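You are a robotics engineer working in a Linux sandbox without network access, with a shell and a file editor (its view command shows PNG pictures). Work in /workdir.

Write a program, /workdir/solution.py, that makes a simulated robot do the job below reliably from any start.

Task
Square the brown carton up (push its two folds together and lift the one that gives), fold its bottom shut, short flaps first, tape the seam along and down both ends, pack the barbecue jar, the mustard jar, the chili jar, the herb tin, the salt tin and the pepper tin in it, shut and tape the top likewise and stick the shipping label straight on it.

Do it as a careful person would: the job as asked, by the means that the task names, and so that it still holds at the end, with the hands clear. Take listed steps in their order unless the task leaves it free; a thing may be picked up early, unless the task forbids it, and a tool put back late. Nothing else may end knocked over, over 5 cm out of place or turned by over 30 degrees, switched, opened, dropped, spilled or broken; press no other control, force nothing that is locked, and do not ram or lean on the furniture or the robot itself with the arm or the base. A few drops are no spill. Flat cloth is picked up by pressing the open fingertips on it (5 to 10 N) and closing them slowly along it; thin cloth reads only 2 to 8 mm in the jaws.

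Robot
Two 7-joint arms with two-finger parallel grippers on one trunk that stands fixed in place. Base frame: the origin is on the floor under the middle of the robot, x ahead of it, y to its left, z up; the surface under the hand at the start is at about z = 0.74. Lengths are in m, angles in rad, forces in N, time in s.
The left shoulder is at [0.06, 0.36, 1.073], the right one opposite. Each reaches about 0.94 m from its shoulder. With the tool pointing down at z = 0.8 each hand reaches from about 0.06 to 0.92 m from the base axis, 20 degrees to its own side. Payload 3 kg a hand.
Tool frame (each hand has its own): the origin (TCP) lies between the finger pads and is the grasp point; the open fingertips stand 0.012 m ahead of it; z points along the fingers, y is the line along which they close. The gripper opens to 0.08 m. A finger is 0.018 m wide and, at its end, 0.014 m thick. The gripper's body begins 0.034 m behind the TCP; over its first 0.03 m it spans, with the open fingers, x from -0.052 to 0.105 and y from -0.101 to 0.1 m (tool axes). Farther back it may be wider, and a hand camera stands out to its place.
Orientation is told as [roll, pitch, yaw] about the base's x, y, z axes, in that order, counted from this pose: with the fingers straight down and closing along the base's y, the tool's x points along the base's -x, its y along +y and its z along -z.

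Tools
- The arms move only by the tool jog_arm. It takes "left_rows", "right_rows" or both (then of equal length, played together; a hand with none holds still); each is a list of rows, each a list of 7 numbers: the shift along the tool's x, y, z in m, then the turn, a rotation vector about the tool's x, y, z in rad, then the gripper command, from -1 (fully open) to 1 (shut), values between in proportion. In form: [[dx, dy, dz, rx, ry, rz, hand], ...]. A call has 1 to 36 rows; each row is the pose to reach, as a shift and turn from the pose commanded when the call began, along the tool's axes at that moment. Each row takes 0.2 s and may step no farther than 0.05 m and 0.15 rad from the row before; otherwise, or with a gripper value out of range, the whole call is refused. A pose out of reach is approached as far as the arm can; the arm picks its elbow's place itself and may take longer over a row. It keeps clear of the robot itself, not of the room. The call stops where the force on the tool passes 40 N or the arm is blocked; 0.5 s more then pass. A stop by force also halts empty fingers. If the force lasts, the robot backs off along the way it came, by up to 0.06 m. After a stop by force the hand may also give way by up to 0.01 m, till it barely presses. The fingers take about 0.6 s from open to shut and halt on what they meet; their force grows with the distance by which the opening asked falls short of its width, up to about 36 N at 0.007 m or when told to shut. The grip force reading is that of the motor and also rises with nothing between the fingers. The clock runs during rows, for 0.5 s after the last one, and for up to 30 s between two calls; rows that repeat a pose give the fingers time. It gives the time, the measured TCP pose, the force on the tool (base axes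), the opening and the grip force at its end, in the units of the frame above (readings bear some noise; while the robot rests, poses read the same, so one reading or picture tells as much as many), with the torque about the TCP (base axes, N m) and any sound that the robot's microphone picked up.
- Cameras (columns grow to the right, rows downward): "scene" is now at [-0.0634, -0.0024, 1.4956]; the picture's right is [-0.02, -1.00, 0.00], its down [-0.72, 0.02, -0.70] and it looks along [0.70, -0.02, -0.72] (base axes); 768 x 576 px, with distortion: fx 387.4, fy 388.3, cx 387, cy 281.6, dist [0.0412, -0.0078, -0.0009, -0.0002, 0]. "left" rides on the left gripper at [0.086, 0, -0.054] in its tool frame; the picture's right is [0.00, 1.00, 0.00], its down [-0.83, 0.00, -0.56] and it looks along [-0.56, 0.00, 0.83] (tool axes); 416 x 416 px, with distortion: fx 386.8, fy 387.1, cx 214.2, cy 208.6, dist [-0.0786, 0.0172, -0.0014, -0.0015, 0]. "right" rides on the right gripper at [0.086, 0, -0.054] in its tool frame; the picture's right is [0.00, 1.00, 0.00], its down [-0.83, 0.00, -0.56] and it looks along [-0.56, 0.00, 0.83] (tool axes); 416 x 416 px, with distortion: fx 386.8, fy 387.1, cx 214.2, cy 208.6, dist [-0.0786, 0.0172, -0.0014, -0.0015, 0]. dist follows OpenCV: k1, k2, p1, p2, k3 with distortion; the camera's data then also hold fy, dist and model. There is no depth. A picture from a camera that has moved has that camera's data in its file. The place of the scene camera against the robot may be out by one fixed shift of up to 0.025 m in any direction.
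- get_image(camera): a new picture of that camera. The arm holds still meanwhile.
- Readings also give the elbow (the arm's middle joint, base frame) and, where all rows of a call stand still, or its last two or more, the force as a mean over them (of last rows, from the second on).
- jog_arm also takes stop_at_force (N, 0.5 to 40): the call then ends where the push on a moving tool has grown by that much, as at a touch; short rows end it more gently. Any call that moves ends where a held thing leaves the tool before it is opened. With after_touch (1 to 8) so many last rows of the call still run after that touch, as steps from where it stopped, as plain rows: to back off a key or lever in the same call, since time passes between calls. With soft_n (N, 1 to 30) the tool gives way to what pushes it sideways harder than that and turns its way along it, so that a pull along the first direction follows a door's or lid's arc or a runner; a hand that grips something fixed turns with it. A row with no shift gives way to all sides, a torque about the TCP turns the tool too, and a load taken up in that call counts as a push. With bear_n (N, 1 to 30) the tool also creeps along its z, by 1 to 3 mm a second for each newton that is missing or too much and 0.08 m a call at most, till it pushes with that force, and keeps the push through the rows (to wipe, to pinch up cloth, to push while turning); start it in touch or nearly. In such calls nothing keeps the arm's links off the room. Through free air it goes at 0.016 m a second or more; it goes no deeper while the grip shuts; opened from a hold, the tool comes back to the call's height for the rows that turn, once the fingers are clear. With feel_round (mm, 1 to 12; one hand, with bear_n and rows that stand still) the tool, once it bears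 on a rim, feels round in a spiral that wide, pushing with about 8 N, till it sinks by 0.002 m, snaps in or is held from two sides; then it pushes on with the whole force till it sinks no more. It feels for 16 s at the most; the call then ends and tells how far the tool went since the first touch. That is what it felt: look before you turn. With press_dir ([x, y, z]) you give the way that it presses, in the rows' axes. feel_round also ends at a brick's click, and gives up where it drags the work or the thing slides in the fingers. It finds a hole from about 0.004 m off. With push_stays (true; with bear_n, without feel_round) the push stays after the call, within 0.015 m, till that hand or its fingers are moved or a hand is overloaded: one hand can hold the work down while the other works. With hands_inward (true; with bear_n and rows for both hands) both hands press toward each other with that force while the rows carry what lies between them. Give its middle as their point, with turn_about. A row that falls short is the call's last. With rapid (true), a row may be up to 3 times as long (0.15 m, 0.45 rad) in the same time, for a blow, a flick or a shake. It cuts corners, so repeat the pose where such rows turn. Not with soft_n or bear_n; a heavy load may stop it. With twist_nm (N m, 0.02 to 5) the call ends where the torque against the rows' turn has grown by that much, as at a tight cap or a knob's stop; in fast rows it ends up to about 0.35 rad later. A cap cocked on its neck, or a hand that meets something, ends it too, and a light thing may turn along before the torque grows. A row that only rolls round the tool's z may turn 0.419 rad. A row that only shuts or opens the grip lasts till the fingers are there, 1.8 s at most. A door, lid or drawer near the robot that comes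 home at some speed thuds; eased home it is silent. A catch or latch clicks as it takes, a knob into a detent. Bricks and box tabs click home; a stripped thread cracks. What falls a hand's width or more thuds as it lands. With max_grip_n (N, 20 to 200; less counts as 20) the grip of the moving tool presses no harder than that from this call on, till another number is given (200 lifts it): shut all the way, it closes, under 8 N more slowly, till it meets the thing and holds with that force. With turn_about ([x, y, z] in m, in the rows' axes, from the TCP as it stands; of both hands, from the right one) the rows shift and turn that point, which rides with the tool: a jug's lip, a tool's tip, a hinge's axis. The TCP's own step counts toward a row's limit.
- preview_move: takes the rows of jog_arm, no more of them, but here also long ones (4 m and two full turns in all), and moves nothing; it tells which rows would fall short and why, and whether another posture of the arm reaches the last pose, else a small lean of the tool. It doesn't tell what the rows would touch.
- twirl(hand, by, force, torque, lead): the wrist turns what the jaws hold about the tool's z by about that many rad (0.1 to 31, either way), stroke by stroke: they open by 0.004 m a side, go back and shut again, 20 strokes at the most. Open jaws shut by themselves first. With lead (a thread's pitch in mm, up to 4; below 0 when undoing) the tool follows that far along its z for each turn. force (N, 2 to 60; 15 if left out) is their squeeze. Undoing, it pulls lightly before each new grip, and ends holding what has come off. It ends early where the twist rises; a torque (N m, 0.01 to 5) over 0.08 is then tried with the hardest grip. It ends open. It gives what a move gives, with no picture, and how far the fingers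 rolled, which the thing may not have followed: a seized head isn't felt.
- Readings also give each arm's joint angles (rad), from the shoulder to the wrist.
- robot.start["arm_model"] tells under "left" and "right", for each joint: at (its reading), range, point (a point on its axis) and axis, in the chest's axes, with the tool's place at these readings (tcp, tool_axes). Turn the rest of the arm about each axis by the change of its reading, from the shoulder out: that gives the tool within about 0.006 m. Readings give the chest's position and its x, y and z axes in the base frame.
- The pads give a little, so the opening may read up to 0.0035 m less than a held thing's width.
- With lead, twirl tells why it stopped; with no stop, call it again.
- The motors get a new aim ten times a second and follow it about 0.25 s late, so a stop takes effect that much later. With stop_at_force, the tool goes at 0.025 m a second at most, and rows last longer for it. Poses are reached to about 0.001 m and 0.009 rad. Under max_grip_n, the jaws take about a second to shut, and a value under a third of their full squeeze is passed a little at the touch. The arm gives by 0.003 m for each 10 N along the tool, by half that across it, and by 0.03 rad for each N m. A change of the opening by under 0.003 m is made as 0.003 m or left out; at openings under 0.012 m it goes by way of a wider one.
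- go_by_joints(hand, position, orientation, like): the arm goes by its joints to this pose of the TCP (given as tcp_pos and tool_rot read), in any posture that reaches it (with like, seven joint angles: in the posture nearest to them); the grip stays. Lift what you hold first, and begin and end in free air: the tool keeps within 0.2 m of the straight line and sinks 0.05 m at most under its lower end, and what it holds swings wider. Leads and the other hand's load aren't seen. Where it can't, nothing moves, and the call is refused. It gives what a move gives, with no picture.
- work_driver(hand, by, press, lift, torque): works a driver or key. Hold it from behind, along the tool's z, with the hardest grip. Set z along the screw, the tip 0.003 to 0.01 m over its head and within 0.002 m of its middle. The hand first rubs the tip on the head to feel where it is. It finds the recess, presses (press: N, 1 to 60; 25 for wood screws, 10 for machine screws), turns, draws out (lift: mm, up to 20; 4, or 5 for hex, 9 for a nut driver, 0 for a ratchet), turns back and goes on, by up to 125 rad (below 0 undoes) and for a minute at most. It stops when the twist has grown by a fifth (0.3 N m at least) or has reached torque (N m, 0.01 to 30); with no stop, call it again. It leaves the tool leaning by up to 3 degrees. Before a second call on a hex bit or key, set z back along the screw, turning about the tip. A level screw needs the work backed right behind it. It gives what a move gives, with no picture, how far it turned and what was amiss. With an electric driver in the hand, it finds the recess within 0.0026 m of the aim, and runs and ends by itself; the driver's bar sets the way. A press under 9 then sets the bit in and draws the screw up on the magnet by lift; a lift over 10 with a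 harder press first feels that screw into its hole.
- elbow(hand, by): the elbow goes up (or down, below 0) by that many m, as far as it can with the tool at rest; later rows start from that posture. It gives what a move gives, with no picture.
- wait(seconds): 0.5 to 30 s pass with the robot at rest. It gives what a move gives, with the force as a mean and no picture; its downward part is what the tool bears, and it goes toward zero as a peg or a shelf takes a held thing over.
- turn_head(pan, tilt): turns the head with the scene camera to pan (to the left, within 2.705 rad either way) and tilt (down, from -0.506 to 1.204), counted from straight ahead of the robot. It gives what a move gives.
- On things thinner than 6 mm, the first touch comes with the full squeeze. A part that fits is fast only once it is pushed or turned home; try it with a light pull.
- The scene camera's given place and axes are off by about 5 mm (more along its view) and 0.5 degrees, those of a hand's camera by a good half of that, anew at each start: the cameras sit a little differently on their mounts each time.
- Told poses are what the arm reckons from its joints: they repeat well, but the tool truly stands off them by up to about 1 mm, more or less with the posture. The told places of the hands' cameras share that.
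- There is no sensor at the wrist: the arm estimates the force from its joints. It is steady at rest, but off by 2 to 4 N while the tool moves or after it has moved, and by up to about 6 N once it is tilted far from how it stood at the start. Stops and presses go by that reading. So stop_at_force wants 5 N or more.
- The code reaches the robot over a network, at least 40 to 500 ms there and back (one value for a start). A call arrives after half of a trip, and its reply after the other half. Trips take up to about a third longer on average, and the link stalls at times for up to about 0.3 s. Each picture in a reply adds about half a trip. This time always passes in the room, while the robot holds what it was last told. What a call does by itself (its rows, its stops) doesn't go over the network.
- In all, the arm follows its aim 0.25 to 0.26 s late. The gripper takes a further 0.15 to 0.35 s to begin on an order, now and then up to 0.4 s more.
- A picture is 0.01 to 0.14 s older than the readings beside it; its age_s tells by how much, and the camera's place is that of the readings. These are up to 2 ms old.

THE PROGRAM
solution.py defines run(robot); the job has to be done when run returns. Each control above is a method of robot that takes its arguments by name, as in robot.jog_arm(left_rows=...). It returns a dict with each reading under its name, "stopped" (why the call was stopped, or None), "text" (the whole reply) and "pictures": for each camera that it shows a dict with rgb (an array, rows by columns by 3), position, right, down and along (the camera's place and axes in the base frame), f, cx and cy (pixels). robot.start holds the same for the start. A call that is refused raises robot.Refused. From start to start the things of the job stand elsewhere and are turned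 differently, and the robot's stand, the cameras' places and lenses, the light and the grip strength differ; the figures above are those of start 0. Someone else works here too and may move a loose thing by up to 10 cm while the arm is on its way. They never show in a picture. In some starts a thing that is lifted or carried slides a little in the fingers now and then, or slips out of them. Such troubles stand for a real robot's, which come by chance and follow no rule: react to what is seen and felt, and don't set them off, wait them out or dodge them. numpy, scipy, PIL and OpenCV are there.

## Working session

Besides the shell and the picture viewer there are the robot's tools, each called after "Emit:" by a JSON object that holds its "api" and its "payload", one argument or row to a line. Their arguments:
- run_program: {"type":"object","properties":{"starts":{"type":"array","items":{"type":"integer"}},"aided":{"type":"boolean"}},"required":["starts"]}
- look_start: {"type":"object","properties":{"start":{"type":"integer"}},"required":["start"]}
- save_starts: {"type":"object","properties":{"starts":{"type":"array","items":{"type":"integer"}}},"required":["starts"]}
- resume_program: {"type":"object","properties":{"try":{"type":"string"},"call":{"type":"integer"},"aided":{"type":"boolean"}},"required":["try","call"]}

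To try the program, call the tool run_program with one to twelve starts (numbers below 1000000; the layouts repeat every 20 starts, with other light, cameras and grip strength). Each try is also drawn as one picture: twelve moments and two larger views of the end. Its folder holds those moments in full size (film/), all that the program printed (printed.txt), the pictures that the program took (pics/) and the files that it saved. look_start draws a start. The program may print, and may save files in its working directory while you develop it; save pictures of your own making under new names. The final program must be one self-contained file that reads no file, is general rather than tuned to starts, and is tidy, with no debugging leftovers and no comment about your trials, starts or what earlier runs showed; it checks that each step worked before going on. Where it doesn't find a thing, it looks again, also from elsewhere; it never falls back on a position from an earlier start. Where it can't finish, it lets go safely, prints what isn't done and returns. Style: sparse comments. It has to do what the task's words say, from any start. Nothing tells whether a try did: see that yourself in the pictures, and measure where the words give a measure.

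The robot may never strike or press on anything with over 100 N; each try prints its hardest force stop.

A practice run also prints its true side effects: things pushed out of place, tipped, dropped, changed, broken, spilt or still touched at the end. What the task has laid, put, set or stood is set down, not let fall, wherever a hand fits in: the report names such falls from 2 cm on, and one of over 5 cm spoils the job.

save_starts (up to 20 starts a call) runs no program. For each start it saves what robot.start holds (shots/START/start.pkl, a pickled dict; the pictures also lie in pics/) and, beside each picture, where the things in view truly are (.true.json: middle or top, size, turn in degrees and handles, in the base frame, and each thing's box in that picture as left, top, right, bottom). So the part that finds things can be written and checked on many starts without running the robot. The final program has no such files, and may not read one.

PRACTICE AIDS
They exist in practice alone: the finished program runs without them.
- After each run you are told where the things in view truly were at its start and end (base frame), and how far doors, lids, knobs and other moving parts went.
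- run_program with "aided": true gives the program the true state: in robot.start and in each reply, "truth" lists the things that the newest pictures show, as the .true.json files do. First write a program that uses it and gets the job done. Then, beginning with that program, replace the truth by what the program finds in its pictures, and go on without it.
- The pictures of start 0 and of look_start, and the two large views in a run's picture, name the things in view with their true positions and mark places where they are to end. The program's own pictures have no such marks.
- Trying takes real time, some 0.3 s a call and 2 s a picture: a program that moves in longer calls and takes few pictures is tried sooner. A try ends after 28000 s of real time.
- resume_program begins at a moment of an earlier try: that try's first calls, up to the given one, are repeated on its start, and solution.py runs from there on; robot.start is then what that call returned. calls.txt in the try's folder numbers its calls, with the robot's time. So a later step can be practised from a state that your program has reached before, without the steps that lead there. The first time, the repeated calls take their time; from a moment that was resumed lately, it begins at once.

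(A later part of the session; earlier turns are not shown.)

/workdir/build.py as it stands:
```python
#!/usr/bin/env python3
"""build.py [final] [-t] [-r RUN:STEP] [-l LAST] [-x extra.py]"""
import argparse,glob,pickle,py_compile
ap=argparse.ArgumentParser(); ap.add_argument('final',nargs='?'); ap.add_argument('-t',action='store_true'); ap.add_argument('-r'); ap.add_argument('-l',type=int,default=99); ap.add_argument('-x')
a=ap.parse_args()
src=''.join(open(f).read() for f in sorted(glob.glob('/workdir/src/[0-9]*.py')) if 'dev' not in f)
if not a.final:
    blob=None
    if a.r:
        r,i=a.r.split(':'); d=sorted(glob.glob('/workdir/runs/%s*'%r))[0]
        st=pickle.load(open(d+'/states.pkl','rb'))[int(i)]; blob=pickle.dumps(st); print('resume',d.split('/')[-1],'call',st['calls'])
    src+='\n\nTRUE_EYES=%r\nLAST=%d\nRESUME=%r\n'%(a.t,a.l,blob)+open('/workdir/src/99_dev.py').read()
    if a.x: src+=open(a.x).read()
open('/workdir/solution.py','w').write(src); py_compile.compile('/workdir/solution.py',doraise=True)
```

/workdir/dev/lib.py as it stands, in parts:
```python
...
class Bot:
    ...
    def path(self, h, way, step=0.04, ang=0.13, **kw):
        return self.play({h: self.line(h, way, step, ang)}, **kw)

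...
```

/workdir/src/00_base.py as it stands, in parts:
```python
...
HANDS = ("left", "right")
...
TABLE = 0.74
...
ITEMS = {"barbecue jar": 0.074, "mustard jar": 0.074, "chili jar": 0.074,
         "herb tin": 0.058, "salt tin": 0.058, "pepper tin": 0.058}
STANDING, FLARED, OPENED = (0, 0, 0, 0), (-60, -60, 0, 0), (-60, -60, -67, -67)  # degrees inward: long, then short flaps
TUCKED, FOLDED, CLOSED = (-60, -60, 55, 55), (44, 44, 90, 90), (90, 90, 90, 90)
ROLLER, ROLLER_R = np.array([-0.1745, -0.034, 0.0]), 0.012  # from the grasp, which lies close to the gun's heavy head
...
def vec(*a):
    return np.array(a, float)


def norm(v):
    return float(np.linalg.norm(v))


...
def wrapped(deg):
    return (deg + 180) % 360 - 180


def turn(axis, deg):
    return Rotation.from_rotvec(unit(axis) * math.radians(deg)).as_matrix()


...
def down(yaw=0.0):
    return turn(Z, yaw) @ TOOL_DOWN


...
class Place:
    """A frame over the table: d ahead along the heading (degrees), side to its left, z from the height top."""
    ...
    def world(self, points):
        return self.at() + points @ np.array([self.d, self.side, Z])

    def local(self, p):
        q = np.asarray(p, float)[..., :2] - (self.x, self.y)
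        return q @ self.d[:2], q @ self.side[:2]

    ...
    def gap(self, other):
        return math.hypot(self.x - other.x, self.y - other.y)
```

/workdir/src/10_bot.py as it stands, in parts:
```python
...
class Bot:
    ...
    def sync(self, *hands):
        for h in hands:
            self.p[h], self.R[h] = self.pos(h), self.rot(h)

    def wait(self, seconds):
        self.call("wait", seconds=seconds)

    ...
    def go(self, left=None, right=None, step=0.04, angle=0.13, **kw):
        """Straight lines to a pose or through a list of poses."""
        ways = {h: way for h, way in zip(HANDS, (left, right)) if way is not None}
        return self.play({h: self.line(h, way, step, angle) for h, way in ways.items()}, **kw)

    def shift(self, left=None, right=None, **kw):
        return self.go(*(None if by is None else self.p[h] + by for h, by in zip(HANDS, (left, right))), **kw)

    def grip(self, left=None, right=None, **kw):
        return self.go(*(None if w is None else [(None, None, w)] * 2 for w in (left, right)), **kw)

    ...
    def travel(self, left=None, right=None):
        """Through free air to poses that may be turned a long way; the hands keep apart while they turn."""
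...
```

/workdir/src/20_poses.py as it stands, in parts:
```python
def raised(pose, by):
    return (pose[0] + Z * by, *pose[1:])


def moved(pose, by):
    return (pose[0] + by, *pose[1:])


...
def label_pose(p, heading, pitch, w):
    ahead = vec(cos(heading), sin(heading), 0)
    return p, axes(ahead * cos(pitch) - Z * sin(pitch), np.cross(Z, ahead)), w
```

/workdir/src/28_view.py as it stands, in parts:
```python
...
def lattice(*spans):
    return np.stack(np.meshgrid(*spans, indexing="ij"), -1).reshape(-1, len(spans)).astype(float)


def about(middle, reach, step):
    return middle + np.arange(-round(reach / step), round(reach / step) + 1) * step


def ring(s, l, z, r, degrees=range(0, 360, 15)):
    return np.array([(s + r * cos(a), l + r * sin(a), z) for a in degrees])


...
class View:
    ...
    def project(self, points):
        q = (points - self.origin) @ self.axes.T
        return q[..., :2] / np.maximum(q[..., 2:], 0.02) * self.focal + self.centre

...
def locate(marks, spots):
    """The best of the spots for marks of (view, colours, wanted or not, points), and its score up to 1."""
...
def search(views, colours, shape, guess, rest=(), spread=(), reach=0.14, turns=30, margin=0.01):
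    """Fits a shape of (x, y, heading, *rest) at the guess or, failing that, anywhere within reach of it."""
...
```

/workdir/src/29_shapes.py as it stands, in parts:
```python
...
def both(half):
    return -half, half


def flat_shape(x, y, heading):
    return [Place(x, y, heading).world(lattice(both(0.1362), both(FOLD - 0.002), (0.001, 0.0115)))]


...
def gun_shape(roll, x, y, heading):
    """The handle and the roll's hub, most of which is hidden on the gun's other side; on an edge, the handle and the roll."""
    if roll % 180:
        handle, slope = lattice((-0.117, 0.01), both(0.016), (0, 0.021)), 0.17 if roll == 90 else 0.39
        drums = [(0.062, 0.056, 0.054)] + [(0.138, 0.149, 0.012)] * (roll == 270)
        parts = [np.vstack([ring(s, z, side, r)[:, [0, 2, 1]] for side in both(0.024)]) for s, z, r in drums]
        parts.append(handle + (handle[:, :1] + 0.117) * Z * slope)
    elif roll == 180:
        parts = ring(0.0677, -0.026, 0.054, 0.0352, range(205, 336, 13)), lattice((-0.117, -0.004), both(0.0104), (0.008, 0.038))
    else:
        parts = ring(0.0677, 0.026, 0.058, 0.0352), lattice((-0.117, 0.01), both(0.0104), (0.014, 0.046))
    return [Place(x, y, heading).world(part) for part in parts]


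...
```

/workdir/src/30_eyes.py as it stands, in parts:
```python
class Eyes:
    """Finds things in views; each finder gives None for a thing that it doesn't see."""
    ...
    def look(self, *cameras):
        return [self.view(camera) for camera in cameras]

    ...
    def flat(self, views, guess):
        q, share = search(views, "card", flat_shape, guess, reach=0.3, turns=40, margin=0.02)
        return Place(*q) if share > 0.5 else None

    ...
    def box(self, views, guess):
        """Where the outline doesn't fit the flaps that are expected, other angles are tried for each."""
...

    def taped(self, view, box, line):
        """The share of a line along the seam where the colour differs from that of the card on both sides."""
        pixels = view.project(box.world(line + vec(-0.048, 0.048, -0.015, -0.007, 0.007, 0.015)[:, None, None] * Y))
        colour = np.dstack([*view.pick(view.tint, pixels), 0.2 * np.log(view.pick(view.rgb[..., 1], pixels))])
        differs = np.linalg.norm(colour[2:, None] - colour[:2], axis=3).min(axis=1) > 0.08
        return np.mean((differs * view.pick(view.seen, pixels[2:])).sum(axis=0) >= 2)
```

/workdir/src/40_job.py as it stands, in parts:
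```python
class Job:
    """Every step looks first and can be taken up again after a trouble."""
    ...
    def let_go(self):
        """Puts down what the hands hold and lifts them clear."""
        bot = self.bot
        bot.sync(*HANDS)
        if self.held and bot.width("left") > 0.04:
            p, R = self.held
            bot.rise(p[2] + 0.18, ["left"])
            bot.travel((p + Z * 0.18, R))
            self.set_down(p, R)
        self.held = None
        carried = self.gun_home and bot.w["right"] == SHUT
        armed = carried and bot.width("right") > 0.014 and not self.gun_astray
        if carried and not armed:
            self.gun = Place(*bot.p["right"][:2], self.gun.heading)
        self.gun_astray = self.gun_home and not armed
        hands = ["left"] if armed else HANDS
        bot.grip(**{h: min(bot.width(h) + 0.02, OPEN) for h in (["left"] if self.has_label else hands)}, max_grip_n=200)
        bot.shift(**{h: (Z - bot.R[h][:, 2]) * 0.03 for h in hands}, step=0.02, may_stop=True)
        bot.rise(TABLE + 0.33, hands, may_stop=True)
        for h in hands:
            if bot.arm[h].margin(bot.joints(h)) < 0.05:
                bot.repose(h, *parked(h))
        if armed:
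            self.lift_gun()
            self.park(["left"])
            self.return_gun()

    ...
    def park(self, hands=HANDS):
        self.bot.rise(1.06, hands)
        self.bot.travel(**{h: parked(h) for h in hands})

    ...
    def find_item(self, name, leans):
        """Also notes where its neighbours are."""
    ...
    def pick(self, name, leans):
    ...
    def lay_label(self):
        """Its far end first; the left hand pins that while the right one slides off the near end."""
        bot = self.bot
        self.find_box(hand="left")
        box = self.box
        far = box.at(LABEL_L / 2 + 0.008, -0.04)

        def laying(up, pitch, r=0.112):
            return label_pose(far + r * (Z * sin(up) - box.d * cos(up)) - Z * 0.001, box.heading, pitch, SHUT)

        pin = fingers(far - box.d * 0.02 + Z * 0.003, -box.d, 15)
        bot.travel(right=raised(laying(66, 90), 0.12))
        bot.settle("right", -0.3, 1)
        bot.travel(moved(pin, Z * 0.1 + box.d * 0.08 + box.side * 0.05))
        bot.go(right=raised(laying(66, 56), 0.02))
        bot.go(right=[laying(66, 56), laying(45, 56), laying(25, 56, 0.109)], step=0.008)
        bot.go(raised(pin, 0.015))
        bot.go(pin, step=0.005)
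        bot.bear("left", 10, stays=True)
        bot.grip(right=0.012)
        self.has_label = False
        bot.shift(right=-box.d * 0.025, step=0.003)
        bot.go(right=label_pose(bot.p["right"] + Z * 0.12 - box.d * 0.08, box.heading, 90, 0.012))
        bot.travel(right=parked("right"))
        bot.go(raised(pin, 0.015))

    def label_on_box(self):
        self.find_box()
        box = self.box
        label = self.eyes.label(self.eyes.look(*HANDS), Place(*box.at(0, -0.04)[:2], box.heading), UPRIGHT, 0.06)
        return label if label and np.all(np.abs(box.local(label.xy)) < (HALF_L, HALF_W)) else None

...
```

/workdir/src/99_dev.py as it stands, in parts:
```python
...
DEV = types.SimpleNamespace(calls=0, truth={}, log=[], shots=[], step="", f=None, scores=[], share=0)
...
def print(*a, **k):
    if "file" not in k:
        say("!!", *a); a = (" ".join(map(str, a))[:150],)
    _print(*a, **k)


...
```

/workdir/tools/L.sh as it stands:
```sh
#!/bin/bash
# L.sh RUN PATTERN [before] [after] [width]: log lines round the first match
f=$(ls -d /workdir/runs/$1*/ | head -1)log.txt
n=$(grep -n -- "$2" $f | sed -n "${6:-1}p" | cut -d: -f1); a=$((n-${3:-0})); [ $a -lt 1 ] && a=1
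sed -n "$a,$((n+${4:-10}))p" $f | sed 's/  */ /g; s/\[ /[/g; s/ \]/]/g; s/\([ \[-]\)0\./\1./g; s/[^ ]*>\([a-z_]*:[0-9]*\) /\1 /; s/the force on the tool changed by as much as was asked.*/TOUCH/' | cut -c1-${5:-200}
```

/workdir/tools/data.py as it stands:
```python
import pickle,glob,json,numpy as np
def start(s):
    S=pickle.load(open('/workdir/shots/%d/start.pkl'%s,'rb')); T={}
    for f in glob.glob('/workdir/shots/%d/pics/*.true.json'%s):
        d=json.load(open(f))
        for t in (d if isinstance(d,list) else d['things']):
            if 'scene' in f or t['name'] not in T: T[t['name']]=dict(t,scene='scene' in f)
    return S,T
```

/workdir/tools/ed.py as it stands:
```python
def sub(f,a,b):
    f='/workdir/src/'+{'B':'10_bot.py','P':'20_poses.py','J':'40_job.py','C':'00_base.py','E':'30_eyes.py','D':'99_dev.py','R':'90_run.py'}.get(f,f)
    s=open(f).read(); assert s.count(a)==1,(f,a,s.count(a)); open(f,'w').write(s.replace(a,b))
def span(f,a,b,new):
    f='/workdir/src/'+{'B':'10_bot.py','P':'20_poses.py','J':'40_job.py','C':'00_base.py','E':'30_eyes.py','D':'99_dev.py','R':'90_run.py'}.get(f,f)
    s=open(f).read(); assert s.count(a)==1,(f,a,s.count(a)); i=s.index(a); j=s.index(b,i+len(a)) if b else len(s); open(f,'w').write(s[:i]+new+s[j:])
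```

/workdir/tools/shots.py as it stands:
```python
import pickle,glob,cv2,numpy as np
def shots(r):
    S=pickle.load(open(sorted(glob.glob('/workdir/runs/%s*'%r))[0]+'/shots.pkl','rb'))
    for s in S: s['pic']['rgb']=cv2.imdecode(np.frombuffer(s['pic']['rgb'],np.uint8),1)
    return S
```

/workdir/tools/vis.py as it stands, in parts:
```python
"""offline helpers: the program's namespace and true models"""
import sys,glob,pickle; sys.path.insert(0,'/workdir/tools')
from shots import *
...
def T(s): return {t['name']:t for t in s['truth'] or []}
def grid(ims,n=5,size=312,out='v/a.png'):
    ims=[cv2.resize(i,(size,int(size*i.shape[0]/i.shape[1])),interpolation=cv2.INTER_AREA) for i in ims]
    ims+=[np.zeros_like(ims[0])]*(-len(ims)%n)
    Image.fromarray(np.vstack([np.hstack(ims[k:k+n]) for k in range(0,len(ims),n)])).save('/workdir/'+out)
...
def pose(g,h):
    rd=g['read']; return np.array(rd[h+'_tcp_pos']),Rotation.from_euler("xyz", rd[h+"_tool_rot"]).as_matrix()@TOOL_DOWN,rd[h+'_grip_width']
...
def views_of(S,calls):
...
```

```bash
cd /workdir && python3 - <<'EOF'
import sys; sys.path.insert(0,'/workdir/tools')
from ed import *
span('J','''        bot.go(right=label_pose(bot.p["right"] + Z * 0.12''','''
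    def label_on_box''','''        bot.shift(right=Z * 0.1 - box.d * 0.06)
        bot.go([raised(pin, 0.015), aside])
        bot.go(right=label_pose(bot.p["right"], box.heading, 90, 0.012))
        self.park(["right"])
''')
sub('J','''        bot.travel(moved(pin, Z * 0.1 + box.d * 0.08 + box.side * 0.05))
''','''        bot.travel(aside)
''')
sub('J','''Z * 0.003, -box.d, 15)
''','''Z * 0.003, -box.d, 15)
        aside = moved(pin, Z * 0.1 + box.d * 0.08 + box.side * 0.08)
''')
sub('J','''        bot = self.bot
        bot.sync(*HANDS)
''','''        bot = self.bot
        bot.wait(0.5)
        bot.sync(*HANDS)
''')
EOF
tools/L.sh 086_start46 '!! pack' 4 0 130;  python3 - <<'EOF'
import sys; sys.path.insert(0,'tools')
from vis import *
ims=[]
for r,name in (('086_start46','herb tin'),('085_start65','chili jar')):
    S=shots(r); G=[g for g in S if T(g).get(name,{}).get('tilt',0)>45]
    print(r,[(g['call'],g['cam']) for g in G][:9],T(G[0])[name])
    L=[g for g in G if g['cam']=='left']; C=[g for g in G if g['cam']=='scene']
    ims+=[np.asarray(g['pic']['rgb']) for g in L[:2]]+[np.asarray(C[0]['pic']['rgb'])[100:350,170:420] if C else np.asarray(L[2]['pic']['rgb'])]
grid(ims,3,380)
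EOF
```

```text
 417 831.7 stand_beside:1056 | r [.682 -.274 1.045] F[1 -1 -1] w0.0799 q[-. .3 .1 1.7 .2 1.2 -2.]
 see box [.574 -.027 23.733] S0.96 .96 err 1 mm -.3 deg [-60. -60. -66. -65.] | btf=-60 ftf=-61.2 ltf=-68 rtf=-66.5
 419 834.4 pack:1238 | l [.637 .394 .968] F[3 1 -1] w0.0488 q[-. .2 -. 2.1 . .9 -.9]
 420 836.6 pack:1239 | l [.554 .112 .969] F[3 0 0] w0.0119 q[.2 .2 .2 2.1 .1 1. -.7] >> heard: thud >> stopped in row 7 (left hand
!! pack the herb tin: a move fell short (stopped in row 7 (left hand): the held thing left the tool; the commanded pose is now the
086_start46 [(428, 'left'), (430, 'left'), (434, 'scene'), (438, 'left'), (440, 'left'), (443, 'left'), (445, 'left'), (448, 'left'), (450, 'left')] {'name': 'herb tin', 'centre': [0.637, 0.2, 0.765], 'size': [0.05, 0.05, 0.058], 'yaw': 115.0, 'tilt': 89, 'foot_top_z': [0.735, 0.794]}
085_start65 [(81, 'left'), (83, 'left'), (87, 'scene'), (91, 'left'), (95, 'left'), (102, 'left'), (103, 'right'), (114, 'left'), (115, 'right')] {'name': 'chili jar', 'centre': [0.809, 0.216, 0.766], 'size': [0.052, 0.052, 0.074], 'yaw': 136.0, 'tilt': 90, 'foot_top_z': [0.73, 0.802]}
```

View /workdir/v/a.png

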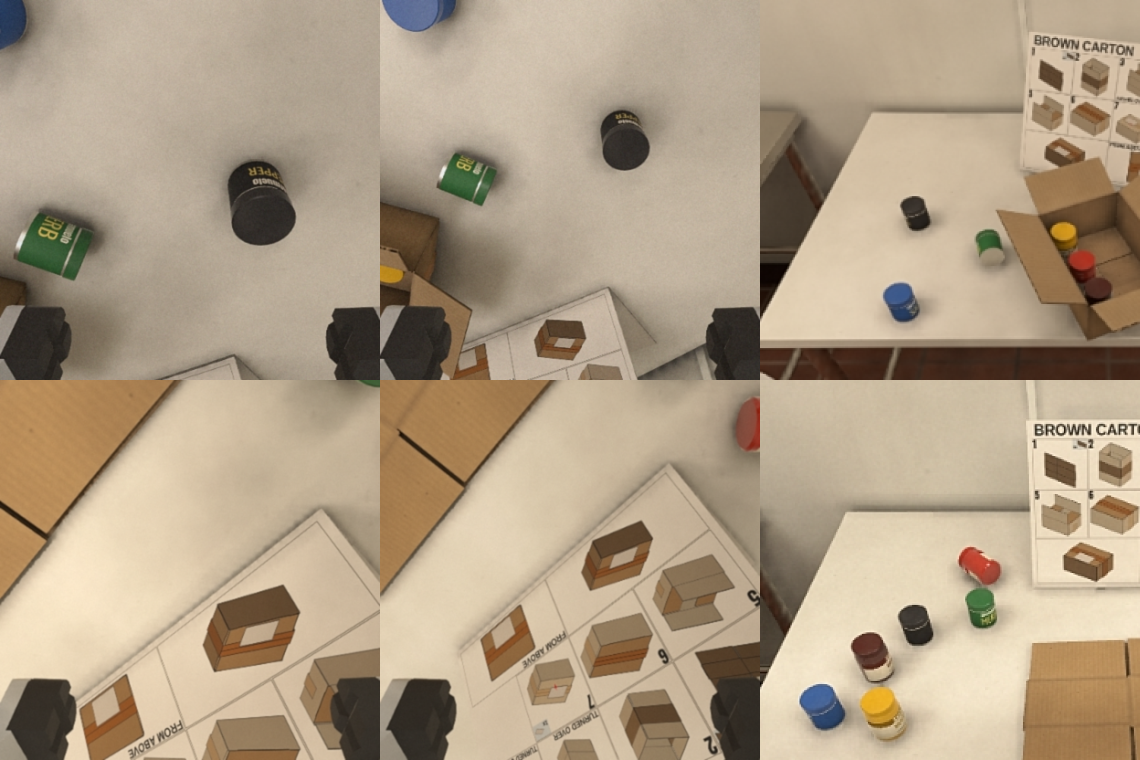

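```bash
cd /workdir && cat > dev/lay_items.py <<'EOF'


def lay_all(self):
    bot = self.bot
    rng = np.random.default_rng(int(self.flat.x * 1e4))
    for name in sorted(self.items, key=lambda n: -self.items[n][1]):
        try:
            self.find_item(name, [0])
            self.pick(name, [0])
            p, R = bot.p["left"], bot.R["left"]
            bot.go(p + Z * 0.07)
            bot.go((p + Z * 0.03, R @ turn(Y, -60)), may_stop=True)
            bot.grip(0.07); self.held = None
            bot.wait(2)
            bot.shift(Z * 0.12, may_stop=True)
            for k in range(3):
                bot.travel((vec(p[0] - 0.02, p[1], TABLE + (0.22, 0.15, 0.15)[k]), down((0, -60, 70)[k] + rng.uniform(-15, 15)), 0.076))
                self.eyes.look("left"); DEV.shots[-1].update(what="lying", guess=name, shifts=copy.deepcopy(self.eyes.shifts), white=dict(self.eyes.white))
        except Trouble as t:
            print(name, t); self.let_go()
    self.park()
    self.eyes.look("scene"); DEV.shots[-1].update(what="lying", guess="all", shifts=copy.deepcopy(self.eyes.shifts), white=dict(self.eyes.white))
Job.clear_site = lay_all
EOF
./build.py -l 1 -x dev/lay_items.py && echo ok
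```

```text
ok
```

Emit:
{"api": "run_program", "payload": {
  "starts": [22,58,43],
  "aided": true
}}

```text
start 22: the program ran to its end; ended at 249 s after 167 calls; force stops 0; side effects: mo barbecue was dropped, not set down; mo mustard was dropped, not set down; mo chili was dropped, not set down; barbecue jar was let fall 6 cm into its place; mustard jar was let fall 5 cm into its place; chili jar was let fall 6 cm into its place; picture: runs/087_start22/film.png
truly, at the start (base frame, m): brown carton middle [0.535, 0.135, 0.742], turned -90.0 degrees; barbecue jar middle [0.67, 0.317, 0.777], turned 88.0 degrees; brown carton inside top [0.49, 0.135, 0.828], turned -90.0 degrees; mustard jar middle [0.725, 0.414, 0.777], turned -127.0 degrees; chili jar middle [0.518, 0.335, 0.777], turned -136.0 degrees; herb tin middle [0.463, 0.454, 0.769], turned 24.0 degrees; salt tin middle [0.589, 0.512, 0.769], turned 24.0 degrees; pepper tin middle [0.72, 0.122, 0.769], turned 31.0 degrees; shipping label middle [0.61, -0.41, 0.815], turned -90.0 degrees; brown carton back top flap middle [0.629, -0.035, 0.752], turned to 0.0 degrees (shut 90.0, open 0.0); brown carton back wall middle [0.535, -0.035, 0.752], turned to 178.0 degrees (shut 90.0, open 0.0); brown carton back bottom flap middle [0.441, -0.035, 0.752], turned to 0.0 degrees (shut 90.0, open 0.0); brown carton front top flap middle [0.629, 0.135, 0.742], turned to 0.0 degrees (shut 90.0, open 0.0); brown carton left top flap middle [0.625, 0.17, 0.749], turned to 0.0 degrees (shut 90.0, open 0.0); brown carton left wall middle [0.535, 0.17, 0.749], turned to 2.0 degrees (shut 90.0, open 0.0); brown carton front bottom flap middle [0.441, 0.135, 0.742], turned to 0.0 degrees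 (shut 90.0, open 0.0)
truly, at the end (base frame, m): barbecue jar middle [0.672, 0.313, 0.766], turned 36.0 degrees; brown carton inside top [0.49, 0.135, 0.828], turned -90.0 degrees; mustard jar middle [0.727, 0.41, 0.766], turned -136.0 degrees; chili jar middle [0.517, 0.333, 0.766], turned -143.0 degrees; herb tin middle [0.463, 0.453, 0.764], turned 45.0 degrees; salt tin middle [0.592, 0.591, 0.769], turned 22.0 degrees; pepper tin middle [0.715, 0.127, 0.765], turned 40.0 degrees; shipping label middle [0.61, -0.41, 0.815], turned -90.0 degrees
truly, parts that move: brown carton back top flap turns from 90 (shut) to 0 (open) degrees: 0 at the start, 0 to 0 on the way, 0 at the end; brown carton back wall turns from 90 (shut) to 0 (open) degrees: 178 at the start, 178 to 178 on the way, 178 at the end; brown carton back bottom flap turns from 90 (shut) to 0 (open) degrees: 0 at the start, 0 to 0 on the way, 0 at the end; brown carton front top flap turns from 90 (shut) to 0 (open) degrees: 0 at the start, 0 to 0 on the way, 0 at the end; brown carton left top flap turns from 90 (shut) to 0 (open) degrees: 0 at the start, 0 to 0 on the way, 0 at the end; brown carton left wall turns from 90 (shut) to 0 (open) degrees: 2 at the start, 2 to 2 on the way, 2 at the end; brown carton front bottom flap turns from 90 (shut) to 0 (open) degrees: 0 at the start, 0 to 0 on the way, 0 at the end; brown carton left bottom flap turns from 90 (shut) to 0 (open) degrees: 0 at the start, 0 to 0 on the way, 0 at the end
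salt tin the salt tin has moved
END clear the work place

start 58: the program ran to its end; ended at 216 s after 134 calls; force stops 1, the hardest at 40 N; side effects: mo mustard was dropped, not set down; mustard jar was let fall 6 cm into its place; chili jar was let fall 4 cm into its place; salt tin was let fall 4 cm into its place; pepper tin was let fall 3 cm into its place; picture: runs/087_start58/film.png
truly, at the start (base frame, m): barbecue jar middle [0.471, 0.29, 0.777], turned 82.0 degrees; brown carton inside top [0.44, 0.135, 0.828], turned -90.0 degrees; mustard jar middle [0.656, 0.334, 0.777], turned 21.0 degrees; chili jar middle [0.376, 0.293, 0.777], turned -163.0 degrees; herb tin middle [0.318, 0.417, 0.769], turned 98.0 degrees; salt tin middle [0.459, 0.506, 0.769], turned 30.0 degrees; pepper tin middle [0.622, 0.474, 0.769], turned 116.0 degrees; shipping label middle [0.56, -0.41, 0.815], turned -90.0 degrees; brown carton back wall middle [0.485, -0.035, 0.752], turned to 178.0 degrees (shut 90.0, open 0.0); brown carton left wall middle [0.485, 0.17, 0.749], turned to 2.0 degrees (shut 90.0, open 0.0); brown carton back bottom flap middle [0.391, -0.035, 0.752], turned to 0.0 degrees (shut 90.0, open 0.0); brown carton back top flap middle [0.579, -0.035, 0.752], turned to 0.0 degrees (shut 90.0, open 0.0); brown carton front bottom flap middle [0.391, 0.135, 0.742], turned to 0.0 degrees (shut 90.0, open 0.0); brown carton front top flap middle [0.579, 0.135, 0.742], turned to 0.0 degrees (shut 90.0, open 0.0); brown carton left bottom flap middle [0.395, 0.17, 0.749], turned to 0.0 degrees (shut 90.0, open 0.0); brown carton left top flap middle [0.575, 0.17, 0.749], turned to 0.0 degrees (shut 90.0, open 0.0)
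truly, at the end (base frame, m): brown carton middle [0.485, 0.135, 0.742], turned -90.0 degrees; barbecue jar middle [0.471, 0.29, 0.777], turned 82.0 degrees; brown carton inside top [0.441, 0.135, 0.829], turned -90.0 degrees; mustard jar middle [0.658, 0.331, 0.766], turned 38.0 degrees; chili jar middle [0.404, 0.27, 0.781], turned -163.0 degrees; herb tin middle [0.315, 0.419, 0.769], turned 96.0 degrees; salt tin middle [0.457, 0.507, 0.765], turned 40.0 degrees; pepper tin middle [0.617, 0.481, 0.765], turned 39.0 degrees; shipping label middle [0.56, -0.41, 0.815], turned -90.0 degrees
truly, parts that move: brown carton back wall turns from 90 (shut) to 0 (open) degrees: 178 at the start, 178 to 178 on the way, 178 at the end; brown carton left wall turns from 90 (shut) to 0 (open) degrees: 2 at the start, 2 to 2 on the way, 2 at the end; brown carton back bottom flap turns from 90 (shut) to 0 (open) degrees: 0 at the start, 0 to 0 on the way, 0 at the end; brown carton back top flap turns from 90 (shut) to 0 (open) degrees: 0 at the start, 0 to 0 on the way, 0 at the end; brown carton front bottom flap turns from 90 (shut) to 0 (open) degrees: 0 at the start, 0 to 0 on the way, -0 at the end; brown carton front top flap turns from 90 (shut) to 0 (open) degrees: 0 at the start, 0 to 0 on the way, 0 at the end; brown carton left bottom flap turns from 90 (shut) to 0 (open) degrees: 0 at the start, 0 to 0.4 on the way, 0.4 at the end; brown carton left top flap turns from 90 (shut) to 0 (open) degrees: 0 at the start, 0 to 0 on the way, 0 at the end
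herb tin a move fell short (out of reach)
chili jar a move fell short (out of reach)
barbecue jar a move fell short (out of reach)
END clear the work place

start 43: the program ran to its end; ended at 299 s after 178 calls; force stops 0; side effects: mo barbecue was dropped, not set down; mo mustard was dropped, not set down; mo chili was dropped, not set down; barbecue jar was let fall 6 cm into its place; mustard jar was let fall 6 cm into its place; chili jar was let fall 6 cm into its place; picture: runs/087_start43/film.png
truly, at the start (base frame, m): brown carton middle [0.585, 0.135, 0.742], turned -90.0 degrees; barbecue jar middle [0.417, 0.307, 0.777], turned 112.0 degrees; brown carton inside top [0.54, 0.135, 0.828], turned -90.0 degrees; mustard jar middle [0.588, 0.349, 0.777], turned -132.0 degrees; chili jar middle [0.678, 0.365, 0.777], turned 127.0 degrees; herb tin middle [0.502, 0.483, 0.769], turned -10.0 degrees; salt tin middle [0.583, 0.492, 0.769], turned 85.0 degrees; pepper tin middle [0.663, 0.483, 0.769], turned -163.0 degrees; shipping label middle [0.66, -0.41, 0.815], turned -90.0 degrees; brown carton back wall middle [0.585, -0.035, 0.752], turned to 178.0 degrees (shut 90.0, open 0.0); brown carton back top flap middle [0.679, -0.035, 0.752], turned to 0.0 degrees (shut 90.0, open 0.0); brown carton back bottom flap middle [0.491, -0.035, 0.752], turned to 0.0 degrees (shut 90.0, open 0.0); brown carton right bottom flap middle [0.495, -0.07, 0.745], turned to -0.0 degrees (shut 90.0, open 0.0); brown carton front top flap middle [0.679, 0.135, 0.742], turned to 0.0 degrees (shut 90.0, open 0.0); brown carton left wall middle [0.585, 0.17, 0.749], turned to 2.0 degrees (shut 90.0, open 0.0); brown carton left top flap middle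 [0.675, 0.17, 0.749], turned to 0.0 degrees (shut 90.0, open 0.0)
truly, at the end (base frame, m): barbecue jar middle [0.418, 0.306, 0.766], turned 42.0 degrees; brown carton inside top [0.54, 0.135, 0.828], turned -90.0 degrees; mustard jar middle [0.576, 0.299, 0.766], turned 82.0 degrees; chili jar middle [0.715, 0.392, 0.766], turned -146.0 degrees; herb tin middle [0.502, 0.485, 0.765], turned 53.0 degrees; salt tin middle [0.579, 0.496, 0.765], turned 45.0 degrees; pepper tin middle [0.661, 0.487, 0.765], turned -139.0 degrees; shipping label middle [0.66, -0.41, 0.815], turned -90.0 degrees
truly, parts that move: brown carton back wall turns from 90 (shut) to 0 (open) degrees: 178 at the start, 178 to 178 on the way, 178 at the end; brown carton back top flap turns from 90 (shut) to 0 (open) degrees: 0 at the start, 0 to 0 on the way, 0 at the end; brown carton back bottom flap turns from 90 (shut) to 0 (open) degrees: 0 at the start, 0 to 0 on the way, 0 at the end; brown carton right bottom flap turns from 90 (shut) to 0 (open) degrees: -0 at the start, -0 to -0 on the way, -0 at the end; brown carton front top flap turns from 90 (shut) to 0 (open) degrees: 0 at the start, 0 to 0 on the way, 0 at the end; brown carton left wall turns from 90 (shut) to 0 (open) degrees: 2 at the start, 2 to 2 on the way, 2 at the end; brown carton left top flap turns from 90 (shut) to 0 (open) degrees: 0 at the start, 0 to 0 on the way, 0 at the end; brown carton left bottom flap turns from 90 (shut) to 0 (open) degrees: 0 at the start, 0 to 0 on the way, 0 at the end
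END clear the work place
```

```bash
cd /workdir && python3 - <<'EOF'
import sys; sys.path.insert(0,'tools')
from vis import *
rows={n:[] for n in ITEMS}
for r in ('087_start22','087_start58','087_start43'):
    S=shots(r)
    for g in S:
        if g.get('what')=='lying' and g['cam']=='left':
            t=T(g).get(g['guess'])
            if not t or t['tilt']<45: continue
            V=views_of(S,[g['call']])[0]; u,v=V.project(np.array(t['centre'])).astype(int)
            im=np.pad((np.clip(V.rgb*200,0,255)).astype(np.uint8),((100,100),(100,100),(0,0)))
            rows[g['guess']].append(im[v+10:v+190,u+10:u+190])
ims=[]
for n in ITEMS: ims+=(rows[n]+[np.zeros((180,180,3),np.uint8)]*9)[:8]
grid(ims,8,170)
EOF
```

```text
(no output)
```

View /workdir/v/a.png

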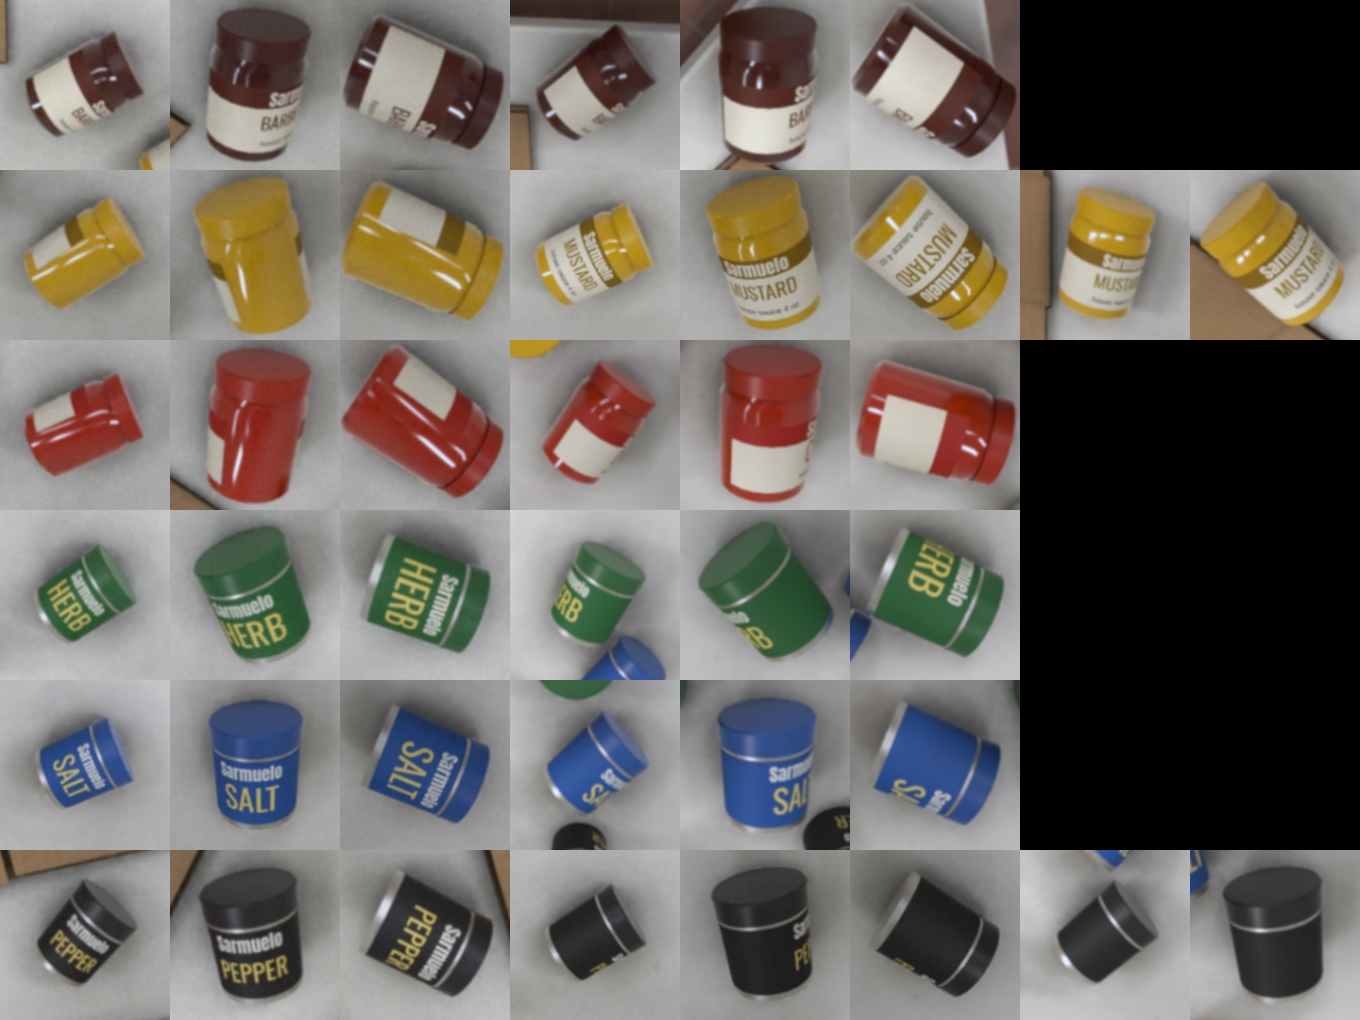

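```bash
cd /workdir && python3 - <<'EOF'
import sys; sys.path.insert(0,'/workdir/tools')
from ed import *
sub('29_shapes.py','''def flat_shape(''','''def drum(s, z, r, half):
    """A cylinder that lies across the heading."""
    return np.vstack([ring(s, z, l, r)[:, [0, 2, 1]] for l in both(half)])


def item_shape(name, roll, x, y, heading):
    height = ITEMS[name]
    part = drum(0, ITEM_R, ITEM_R, height / 2 - 0.001) if roll else np.vstack([ring(0, 0, z, ITEM_R) for z in (0.003, height)])
    return [Place(x, y, heading).world(part)]


def flat_shape(''')
sub('29_shapes.py','''        drums = [(0.062, 0.056, 0.054)] + [(0.138, 0.149, 0.012)] * (roll == 270)
        parts = [np.vstack([ring(s, z, side, r)[:, [0, 2, 1]] for side in both(0.024)]) for s, z, r in drums]
        parts.append(handle + (handle[:, :1] + 0.117) * Z * slope)
''','''        parts = [drum(0.062, 0.056, 0.054, 0.024), handle + (handle[:, :1] + 0.117) * Z * slope]
        parts += [drum(0.138, 0.149, ROLLER_R, 0.024)] * (roll == 270)
''')
sub('C','''"salt tin": 0.058, "pepper tin": 0.058}
''','''"salt tin": 0.058, "pepper tin": 0.058}
ITEM_R = 0.025
''')
sub('E','''    def taped(''','''    def fallen_item(self, views, name, spots):
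        """Standing, or lying with its lid to the left."""
        view, found = views[0], []
        blob = np.vstack([ring(0, 0, 0.045, r, range(0, 360, 30)) for r in (0.007, 0.016)])
        middle = locate([(view, name, True, blob), (view, name, False, ring(0, 0, 0.03, 0.065))], np.c_[spots, 0 * spots[:, 0]])[0]
        for roll, heading in [(0, 0)] + [(90, heading) for heading in range(0, 180, 30)]:
            shape = partial(item_shape, name, roll)
            q, share = search(views, name, shape, Place(middle.x, middle.y, heading), reach=0.025, turns=10, margin=0.005)
            found.append((share, Place(*q, roll=roll)))
        share, item = max(found, key=lambda f: f[0])
        self.debug = [(round(s, 2), p.roll, round(p.heading)) for s, p in found]
        if item.roll and self.lid_signs(view, name, item, -1) > self.lid_signs(view, name, item, 1):
            item = Place(item.x, item.y, item.heading + 180, roll=item.roll)
        return item if share > 0.4 else None

    def lid_signs(self, view, name, item, way):
        """A jar's label lies toward its foot; a tin has a bright line all round below its lid."""
        near = math.degrees(math.atan2(view.origin[2] - TABLE, item.local(view.origin)[0]))
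        arc = ring(0, ITEM_R, 0, ITEM_R, about(near, 70, 5))[:, [0, 2, 1]]
        lines = about(-0.018, 0.008, 0.002) if "jar" in name else about(0.016, 0.004, 0.0005)
        pixels = view.project(item.world(arc + way * lines[:, None, None] * Y))
        light = view.pick(view.rgb[..., 0 if name == "salt tin" else 2], pixels)
        return light.mean() if "jar" in name else np.percentile(light, 20, axis=1).max()

    def taped(''')
EOF
cat > tools/fallen.py <<'EOF'
import sys; sys.path.insert(0,'/workdir/tools')
from vis import *
E=Eyes.__new__(Eyes); ims=[]
for r in sys.argv[1:]:
    S=shots(r)
    for g in S:
        if g.get('what') not in ('lying','fallen_item'): continue
        for name in (ITEMS if g['guess']=='all' else [g['guess']]):
            t=T(g).get(name)
            if not t: continue
            V=views_of(S,[g['call']]); c=t['centre']
            f=E.fallen_item(V,name,lattice(about(c[0],0.1,0.005),about(c[1],0.1,0.005)))
            sg='' if not(f and f.roll) else '%.2f/%.2f'%(E.lid_signs(V[0],name,f,1),E.lid_signs(V[0],name,f,-1))
            d=sorted(E.debug,reverse=True)
            print(r[-2:],g['cam'][0],name[:4],'tilt',t['tilt'],'->',None if not f else (f.roll,round(wrapped(f.heading)),round(1000*f.gap(Place(*c[:2])))),sg,'stand',E.debug[0][0],'lie',max(E.debug[1:])[0])
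EOF
python3 tools/fallen.py 087_start22 087_start58 087_start43
```

```text
22 l herb tilt 89 -> (90, 40, 2) 0.48/0.27 stand 0.37 lie 0.78
22 l herb tilt 89 -> (90, 42, 2) 0.53/0.26 stand 0.43 lie 0.71
22 l herb tilt 89 -> (90, 43, 2) 0.57/0.27 stand 0.3 lie 0.73
22 l must tilt 90 -> (90, 44, 5) 0.42/0.24 stand 0.18 lie 0.51
22 l must tilt 90 -> (90, 40, 2) 0.36/0.22 stand 0.27 lie 0.44
22 l must tilt 90 -> (90, 43, 0) 0.42/0.25 stand 0.25 lie 0.62
22 l chil tilt 90 -> (90, 37, 2) 0.46/0.27 stand 0.28 lie 0.78
22 l chil tilt 90 -> (90, 38, 1) 0.41/0.26 stand 0.32 lie 0.64
22 l chil tilt 90 -> (90, 35, 1) 0.43/0.28 stand 0.19 lie 0.61
22 l barb tilt 90 -> (90, 34, 1) 0.88/0.30 stand 0.28 lie 0.42
22 l barb tilt 90 -> (90, 38, 0) 0.80/0.24 stand 0.28 lie 0.61
22 l barb tilt 90 -> (90, 36, 1) 0.75/0.25 stand 0.19 lie 0.52
22 l pepp tilt 89 -> (90, 37, 3) 0.36/0.22 stand 0.36 lie 0.85
22 l pepp tilt 89 -> (90, 41, 4) 0.43/0.20 stand 0.46 lie 0.83
22 l pepp tilt 89 -> (90, -141, 5) 0.21/0.21 stand 0.38 lie 0.5
22 s barb tilt 90 -> (90, 33, 2) 0.82/0.35 stand 0.38 lie 0.77
22 s must tilt 90 -> (90, 54, 2) 0.60/0.34 stand 0.34 lie 0.61
22 s chil tilt 90 -> (90, 48, 2) 0.60/0.34 stand 0.38 lie 0.76
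22 s herb tilt 88 -> (90, 40, 2) 0.43/0.32 stand 0.53 lie 0.97
22 s salt tilt 0 -> (0, 1, 0)  stand 1.0 lie 1.0
22 s pepp tilt 89 -> (90, 34, 3) 0.34/0.24 stand 0.47 lie 0.93
58 l salt tilt 89 -> (90, 37, 2) 0.43/0.20 stand 0.34 lie 0.77
58 l salt tilt 89 -> (90, 41, 2) 0.46/0.19 stand 0.46 lie 0.66
58 l salt tilt 89 -> (90, 41, 1) 0.49/0.17 stand 0.3 lie 0.59
58 l pepp tilt 89 -> (90, 21, 5) 0.22/0.19 stand 0.36 lie 0.56
58 l pepp tilt 89 -> (90, 34, 4) 0.43/0.17 stand 0.4 lie 0.71
58 l pepp tilt 89 -> (90, 32, 0) 0.45/0.16 stand 0.35 lie 0.43
58 l must tilt 90 -> (90, 38, 3) 0.84/0.29 stand 0.18 lie 0.52
58 l must tilt 90 -> None  stand 0.31 lie 0.37
58 l must tilt 90 -> (90, 38, 1) 0.78/0.27 stand 0.16 lie 0.54
58 s barb tilt 0 -> (90, -35, 19) 0.34/0.26 stand 0.5 lie 0.53
58 s must tilt 90 -> (90, -91, 42) 0.67/0.41 stand 0.22 lie 0.41
58 s chil tilt 13 -> (0, 0, 6)  stand 0.59 lie 0.56
58 s herb tilt 0 -> (0, -1, 3)  stand 1.0 lie 0.88
58 s salt tilt 89 -> (90, 40, 3) 0.38/0.25 stand 0.5 lie 0.97
58 s pepp tilt 89 -> (90, 30, 3) 0.38/0.23 stand 0.8 lie 1.0
43 l salt tilt 89 -> (90, 44, 3) 0.54/0.24 stand 0.29 lie 0.6
43 l salt tilt 89 -> (90, 45, 2) 0.48/0.24 stand 0.44 lie 0.64
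43 l salt tilt 89 -> (90, 44, 2) 0.43/0.20 stand 0.32 lie 0.55
43 l pepp tilt 89 -> (90, 40, 3) 0.55/0.22 stand 0.4 lie 0.69
43 l pepp tilt 89 -> (90, 41, 4) 0.46/0.21 stand 0.38 lie 0.7
43 l pepp tilt 89 -> (90, 40, 1) 0.46/0.21 stand 0.37 lie 0.54
43 l herb tilt 89 -> (90, 52, 3) 0.42/0.28 stand 0.38 lie 0.73
43 l herb tilt 89 -> (90, 56, 2) 0.49/0.23 stand 0.38 lie 0.6
43 l herb tilt 89 -> (90, 55, 2) 0.54/0.28 stand 0.34 lie 0.56
43 l chil tilt 90 -> (90, 42, 6) 0.59/0.23 stand 0.18 lie 0.52
43 l chil tilt 90 -> (90, 43, 1) 0.76/0.25 stand 0.39 lie 0.57
43 l chil tilt 90 -> (90, 42, 1) 0.70/0.24 stand 0.19 lie 0.72
43 l must tilt 90 -> (0, 2, 2)  stand 0.4 lie 0.36
43 l must tilt 90 -> None  stand 0.14 lie 0.3
43 l must tilt 90 -> (90, 82, 1) 0.93/0.23 stand 0.39 lie 0.61
43 l barb tilt 90 -> (90, 43, 1) 0.72/0.20 stand 0.25 lie 0.82
43 l barb tilt 90 -> (90, 43, 1) 0.92/0.24 stand 0.27 lie 0.67
43 l barb tilt 90 -> (90, 42, 2) 0.81/0.24 stand 0.13 lie 0.51
43 s barb tilt 90 -> (90, 36, 4) 0.76/0.23 stand 0.32 lie 0.69
43 s must tilt 90 -> (0, 0, 52)  stand 0.5 lie 0.5
43 s chil tilt 90 -> (90, 33, 6) 0.62/0.32 stand 0.35 lie 0.72
43 s herb tilt 89 -> (90, 58, 3) 0.41/0.32 stand 0.38 lie 0.86
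43 s salt tilt 89 -> (90, 34, 3) 0.41/0.22 stand 0.47 lie 0.9
43 s pepp tilt 89 -> (90, 37, 5) 0.37/0.20 stand 0.66 lie 0.87
```

```bash
cd /workdir && python3 - <<'EOF'
import sys; sys.path.insert(0,'/workdir/tools')
from ed import *
sub('E','about(0.016, 0.004, 0.0005)','about(0.015, 0.006, 0.0005)')
sub('E','return item if share > 0.4 else None','return item if share > 0.3 else None')
EOF
python3 tools/fallen.py 087_start22 087_start58 | grep 'l pepp'; python3 - <<'EOF'
import sys; sys.path.insert(0,'/workdir/tools')
from vis import *
E=Eyes.__new__(Eyes); out={n:[] for n in ITEMS}
for r in ('086_start22','086_start58','086_start43','086_start31','086_start45','086_start52'):
    S=shots(r); done=set()
    for g in S:
        if g.get('what')!='item' or g['cam']!='left' or abs(pose(g,'left')[0][2]-0.96)>0.01: continue
        name=g['guess']; t=T(g).get(name)
        if not t or name in done: continue
        V=views_of(S,[g['call']]); c=t['centre']
        if norm(pose(g,'left')[0][:2]-c[:2])>0.04: continue
        done.add(name)
        f=E.fallen_item(V,name,lattice(about(c[0],0.1,0.005),about(c[1],0.1,0.005)))
        out[name].append('%.2f/%.2f'%(E.debug[0][0],max(E.debug[1:])[0]))
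for n,o in out.items(): print(n,*o)
EOF
```

```text
22 l pepp tilt 89 -> (90, 37, 3) 0.36/0.22 stand 0.36 lie 0.85
22 l pepp tilt 89 -> (90, 41, 4) 0.43/0.20 stand 0.46 lie 0.83
22 l pepp tilt 89 -> (90, 39, 5) 0.41/0.22 stand 0.38 lie 0.5
58 l pepp tilt 89 -> (90, 21, 5) 0.22/0.19 stand 0.36 lie 0.56
58 l pepp tilt 89 -> (90, 34, 4) 0.43/0.17 stand 0.4 lie 0.71
58 l pepp tilt 89 -> (90, 32, 0) 0.45/0.16 stand 0.35 lie 0.43
barbecue jar 0.75/0.34 0.71/0.31 0.74/0.30 0.71/0.30 0.77/0.24 0.71/0.33
mustard jar 0.68/0.24 0.58/0.29 0.58/0.29 0.59/0.27 0.63/0.28 0.59/0.27
chili jar 0.59/0.35 0.62/0.31 0.67/0.28 0.61/0.29 0.63/0.29 0.66/0.27
herb tin 1.00/0.30 1.00/0.29 0.97/0.40 1.00/0.35 0.99/0.38 0.86/0.32
salt tin 1.00/0.38 0.99/0.37 0.95/0.35 0.99/0.38 0.92/0.34 0.95/0.36
pepper tin 0.99/0.32 0.99/0.38 0.97/0.35 0.96/0.40 0.96/0.34 0.99/0.39
```

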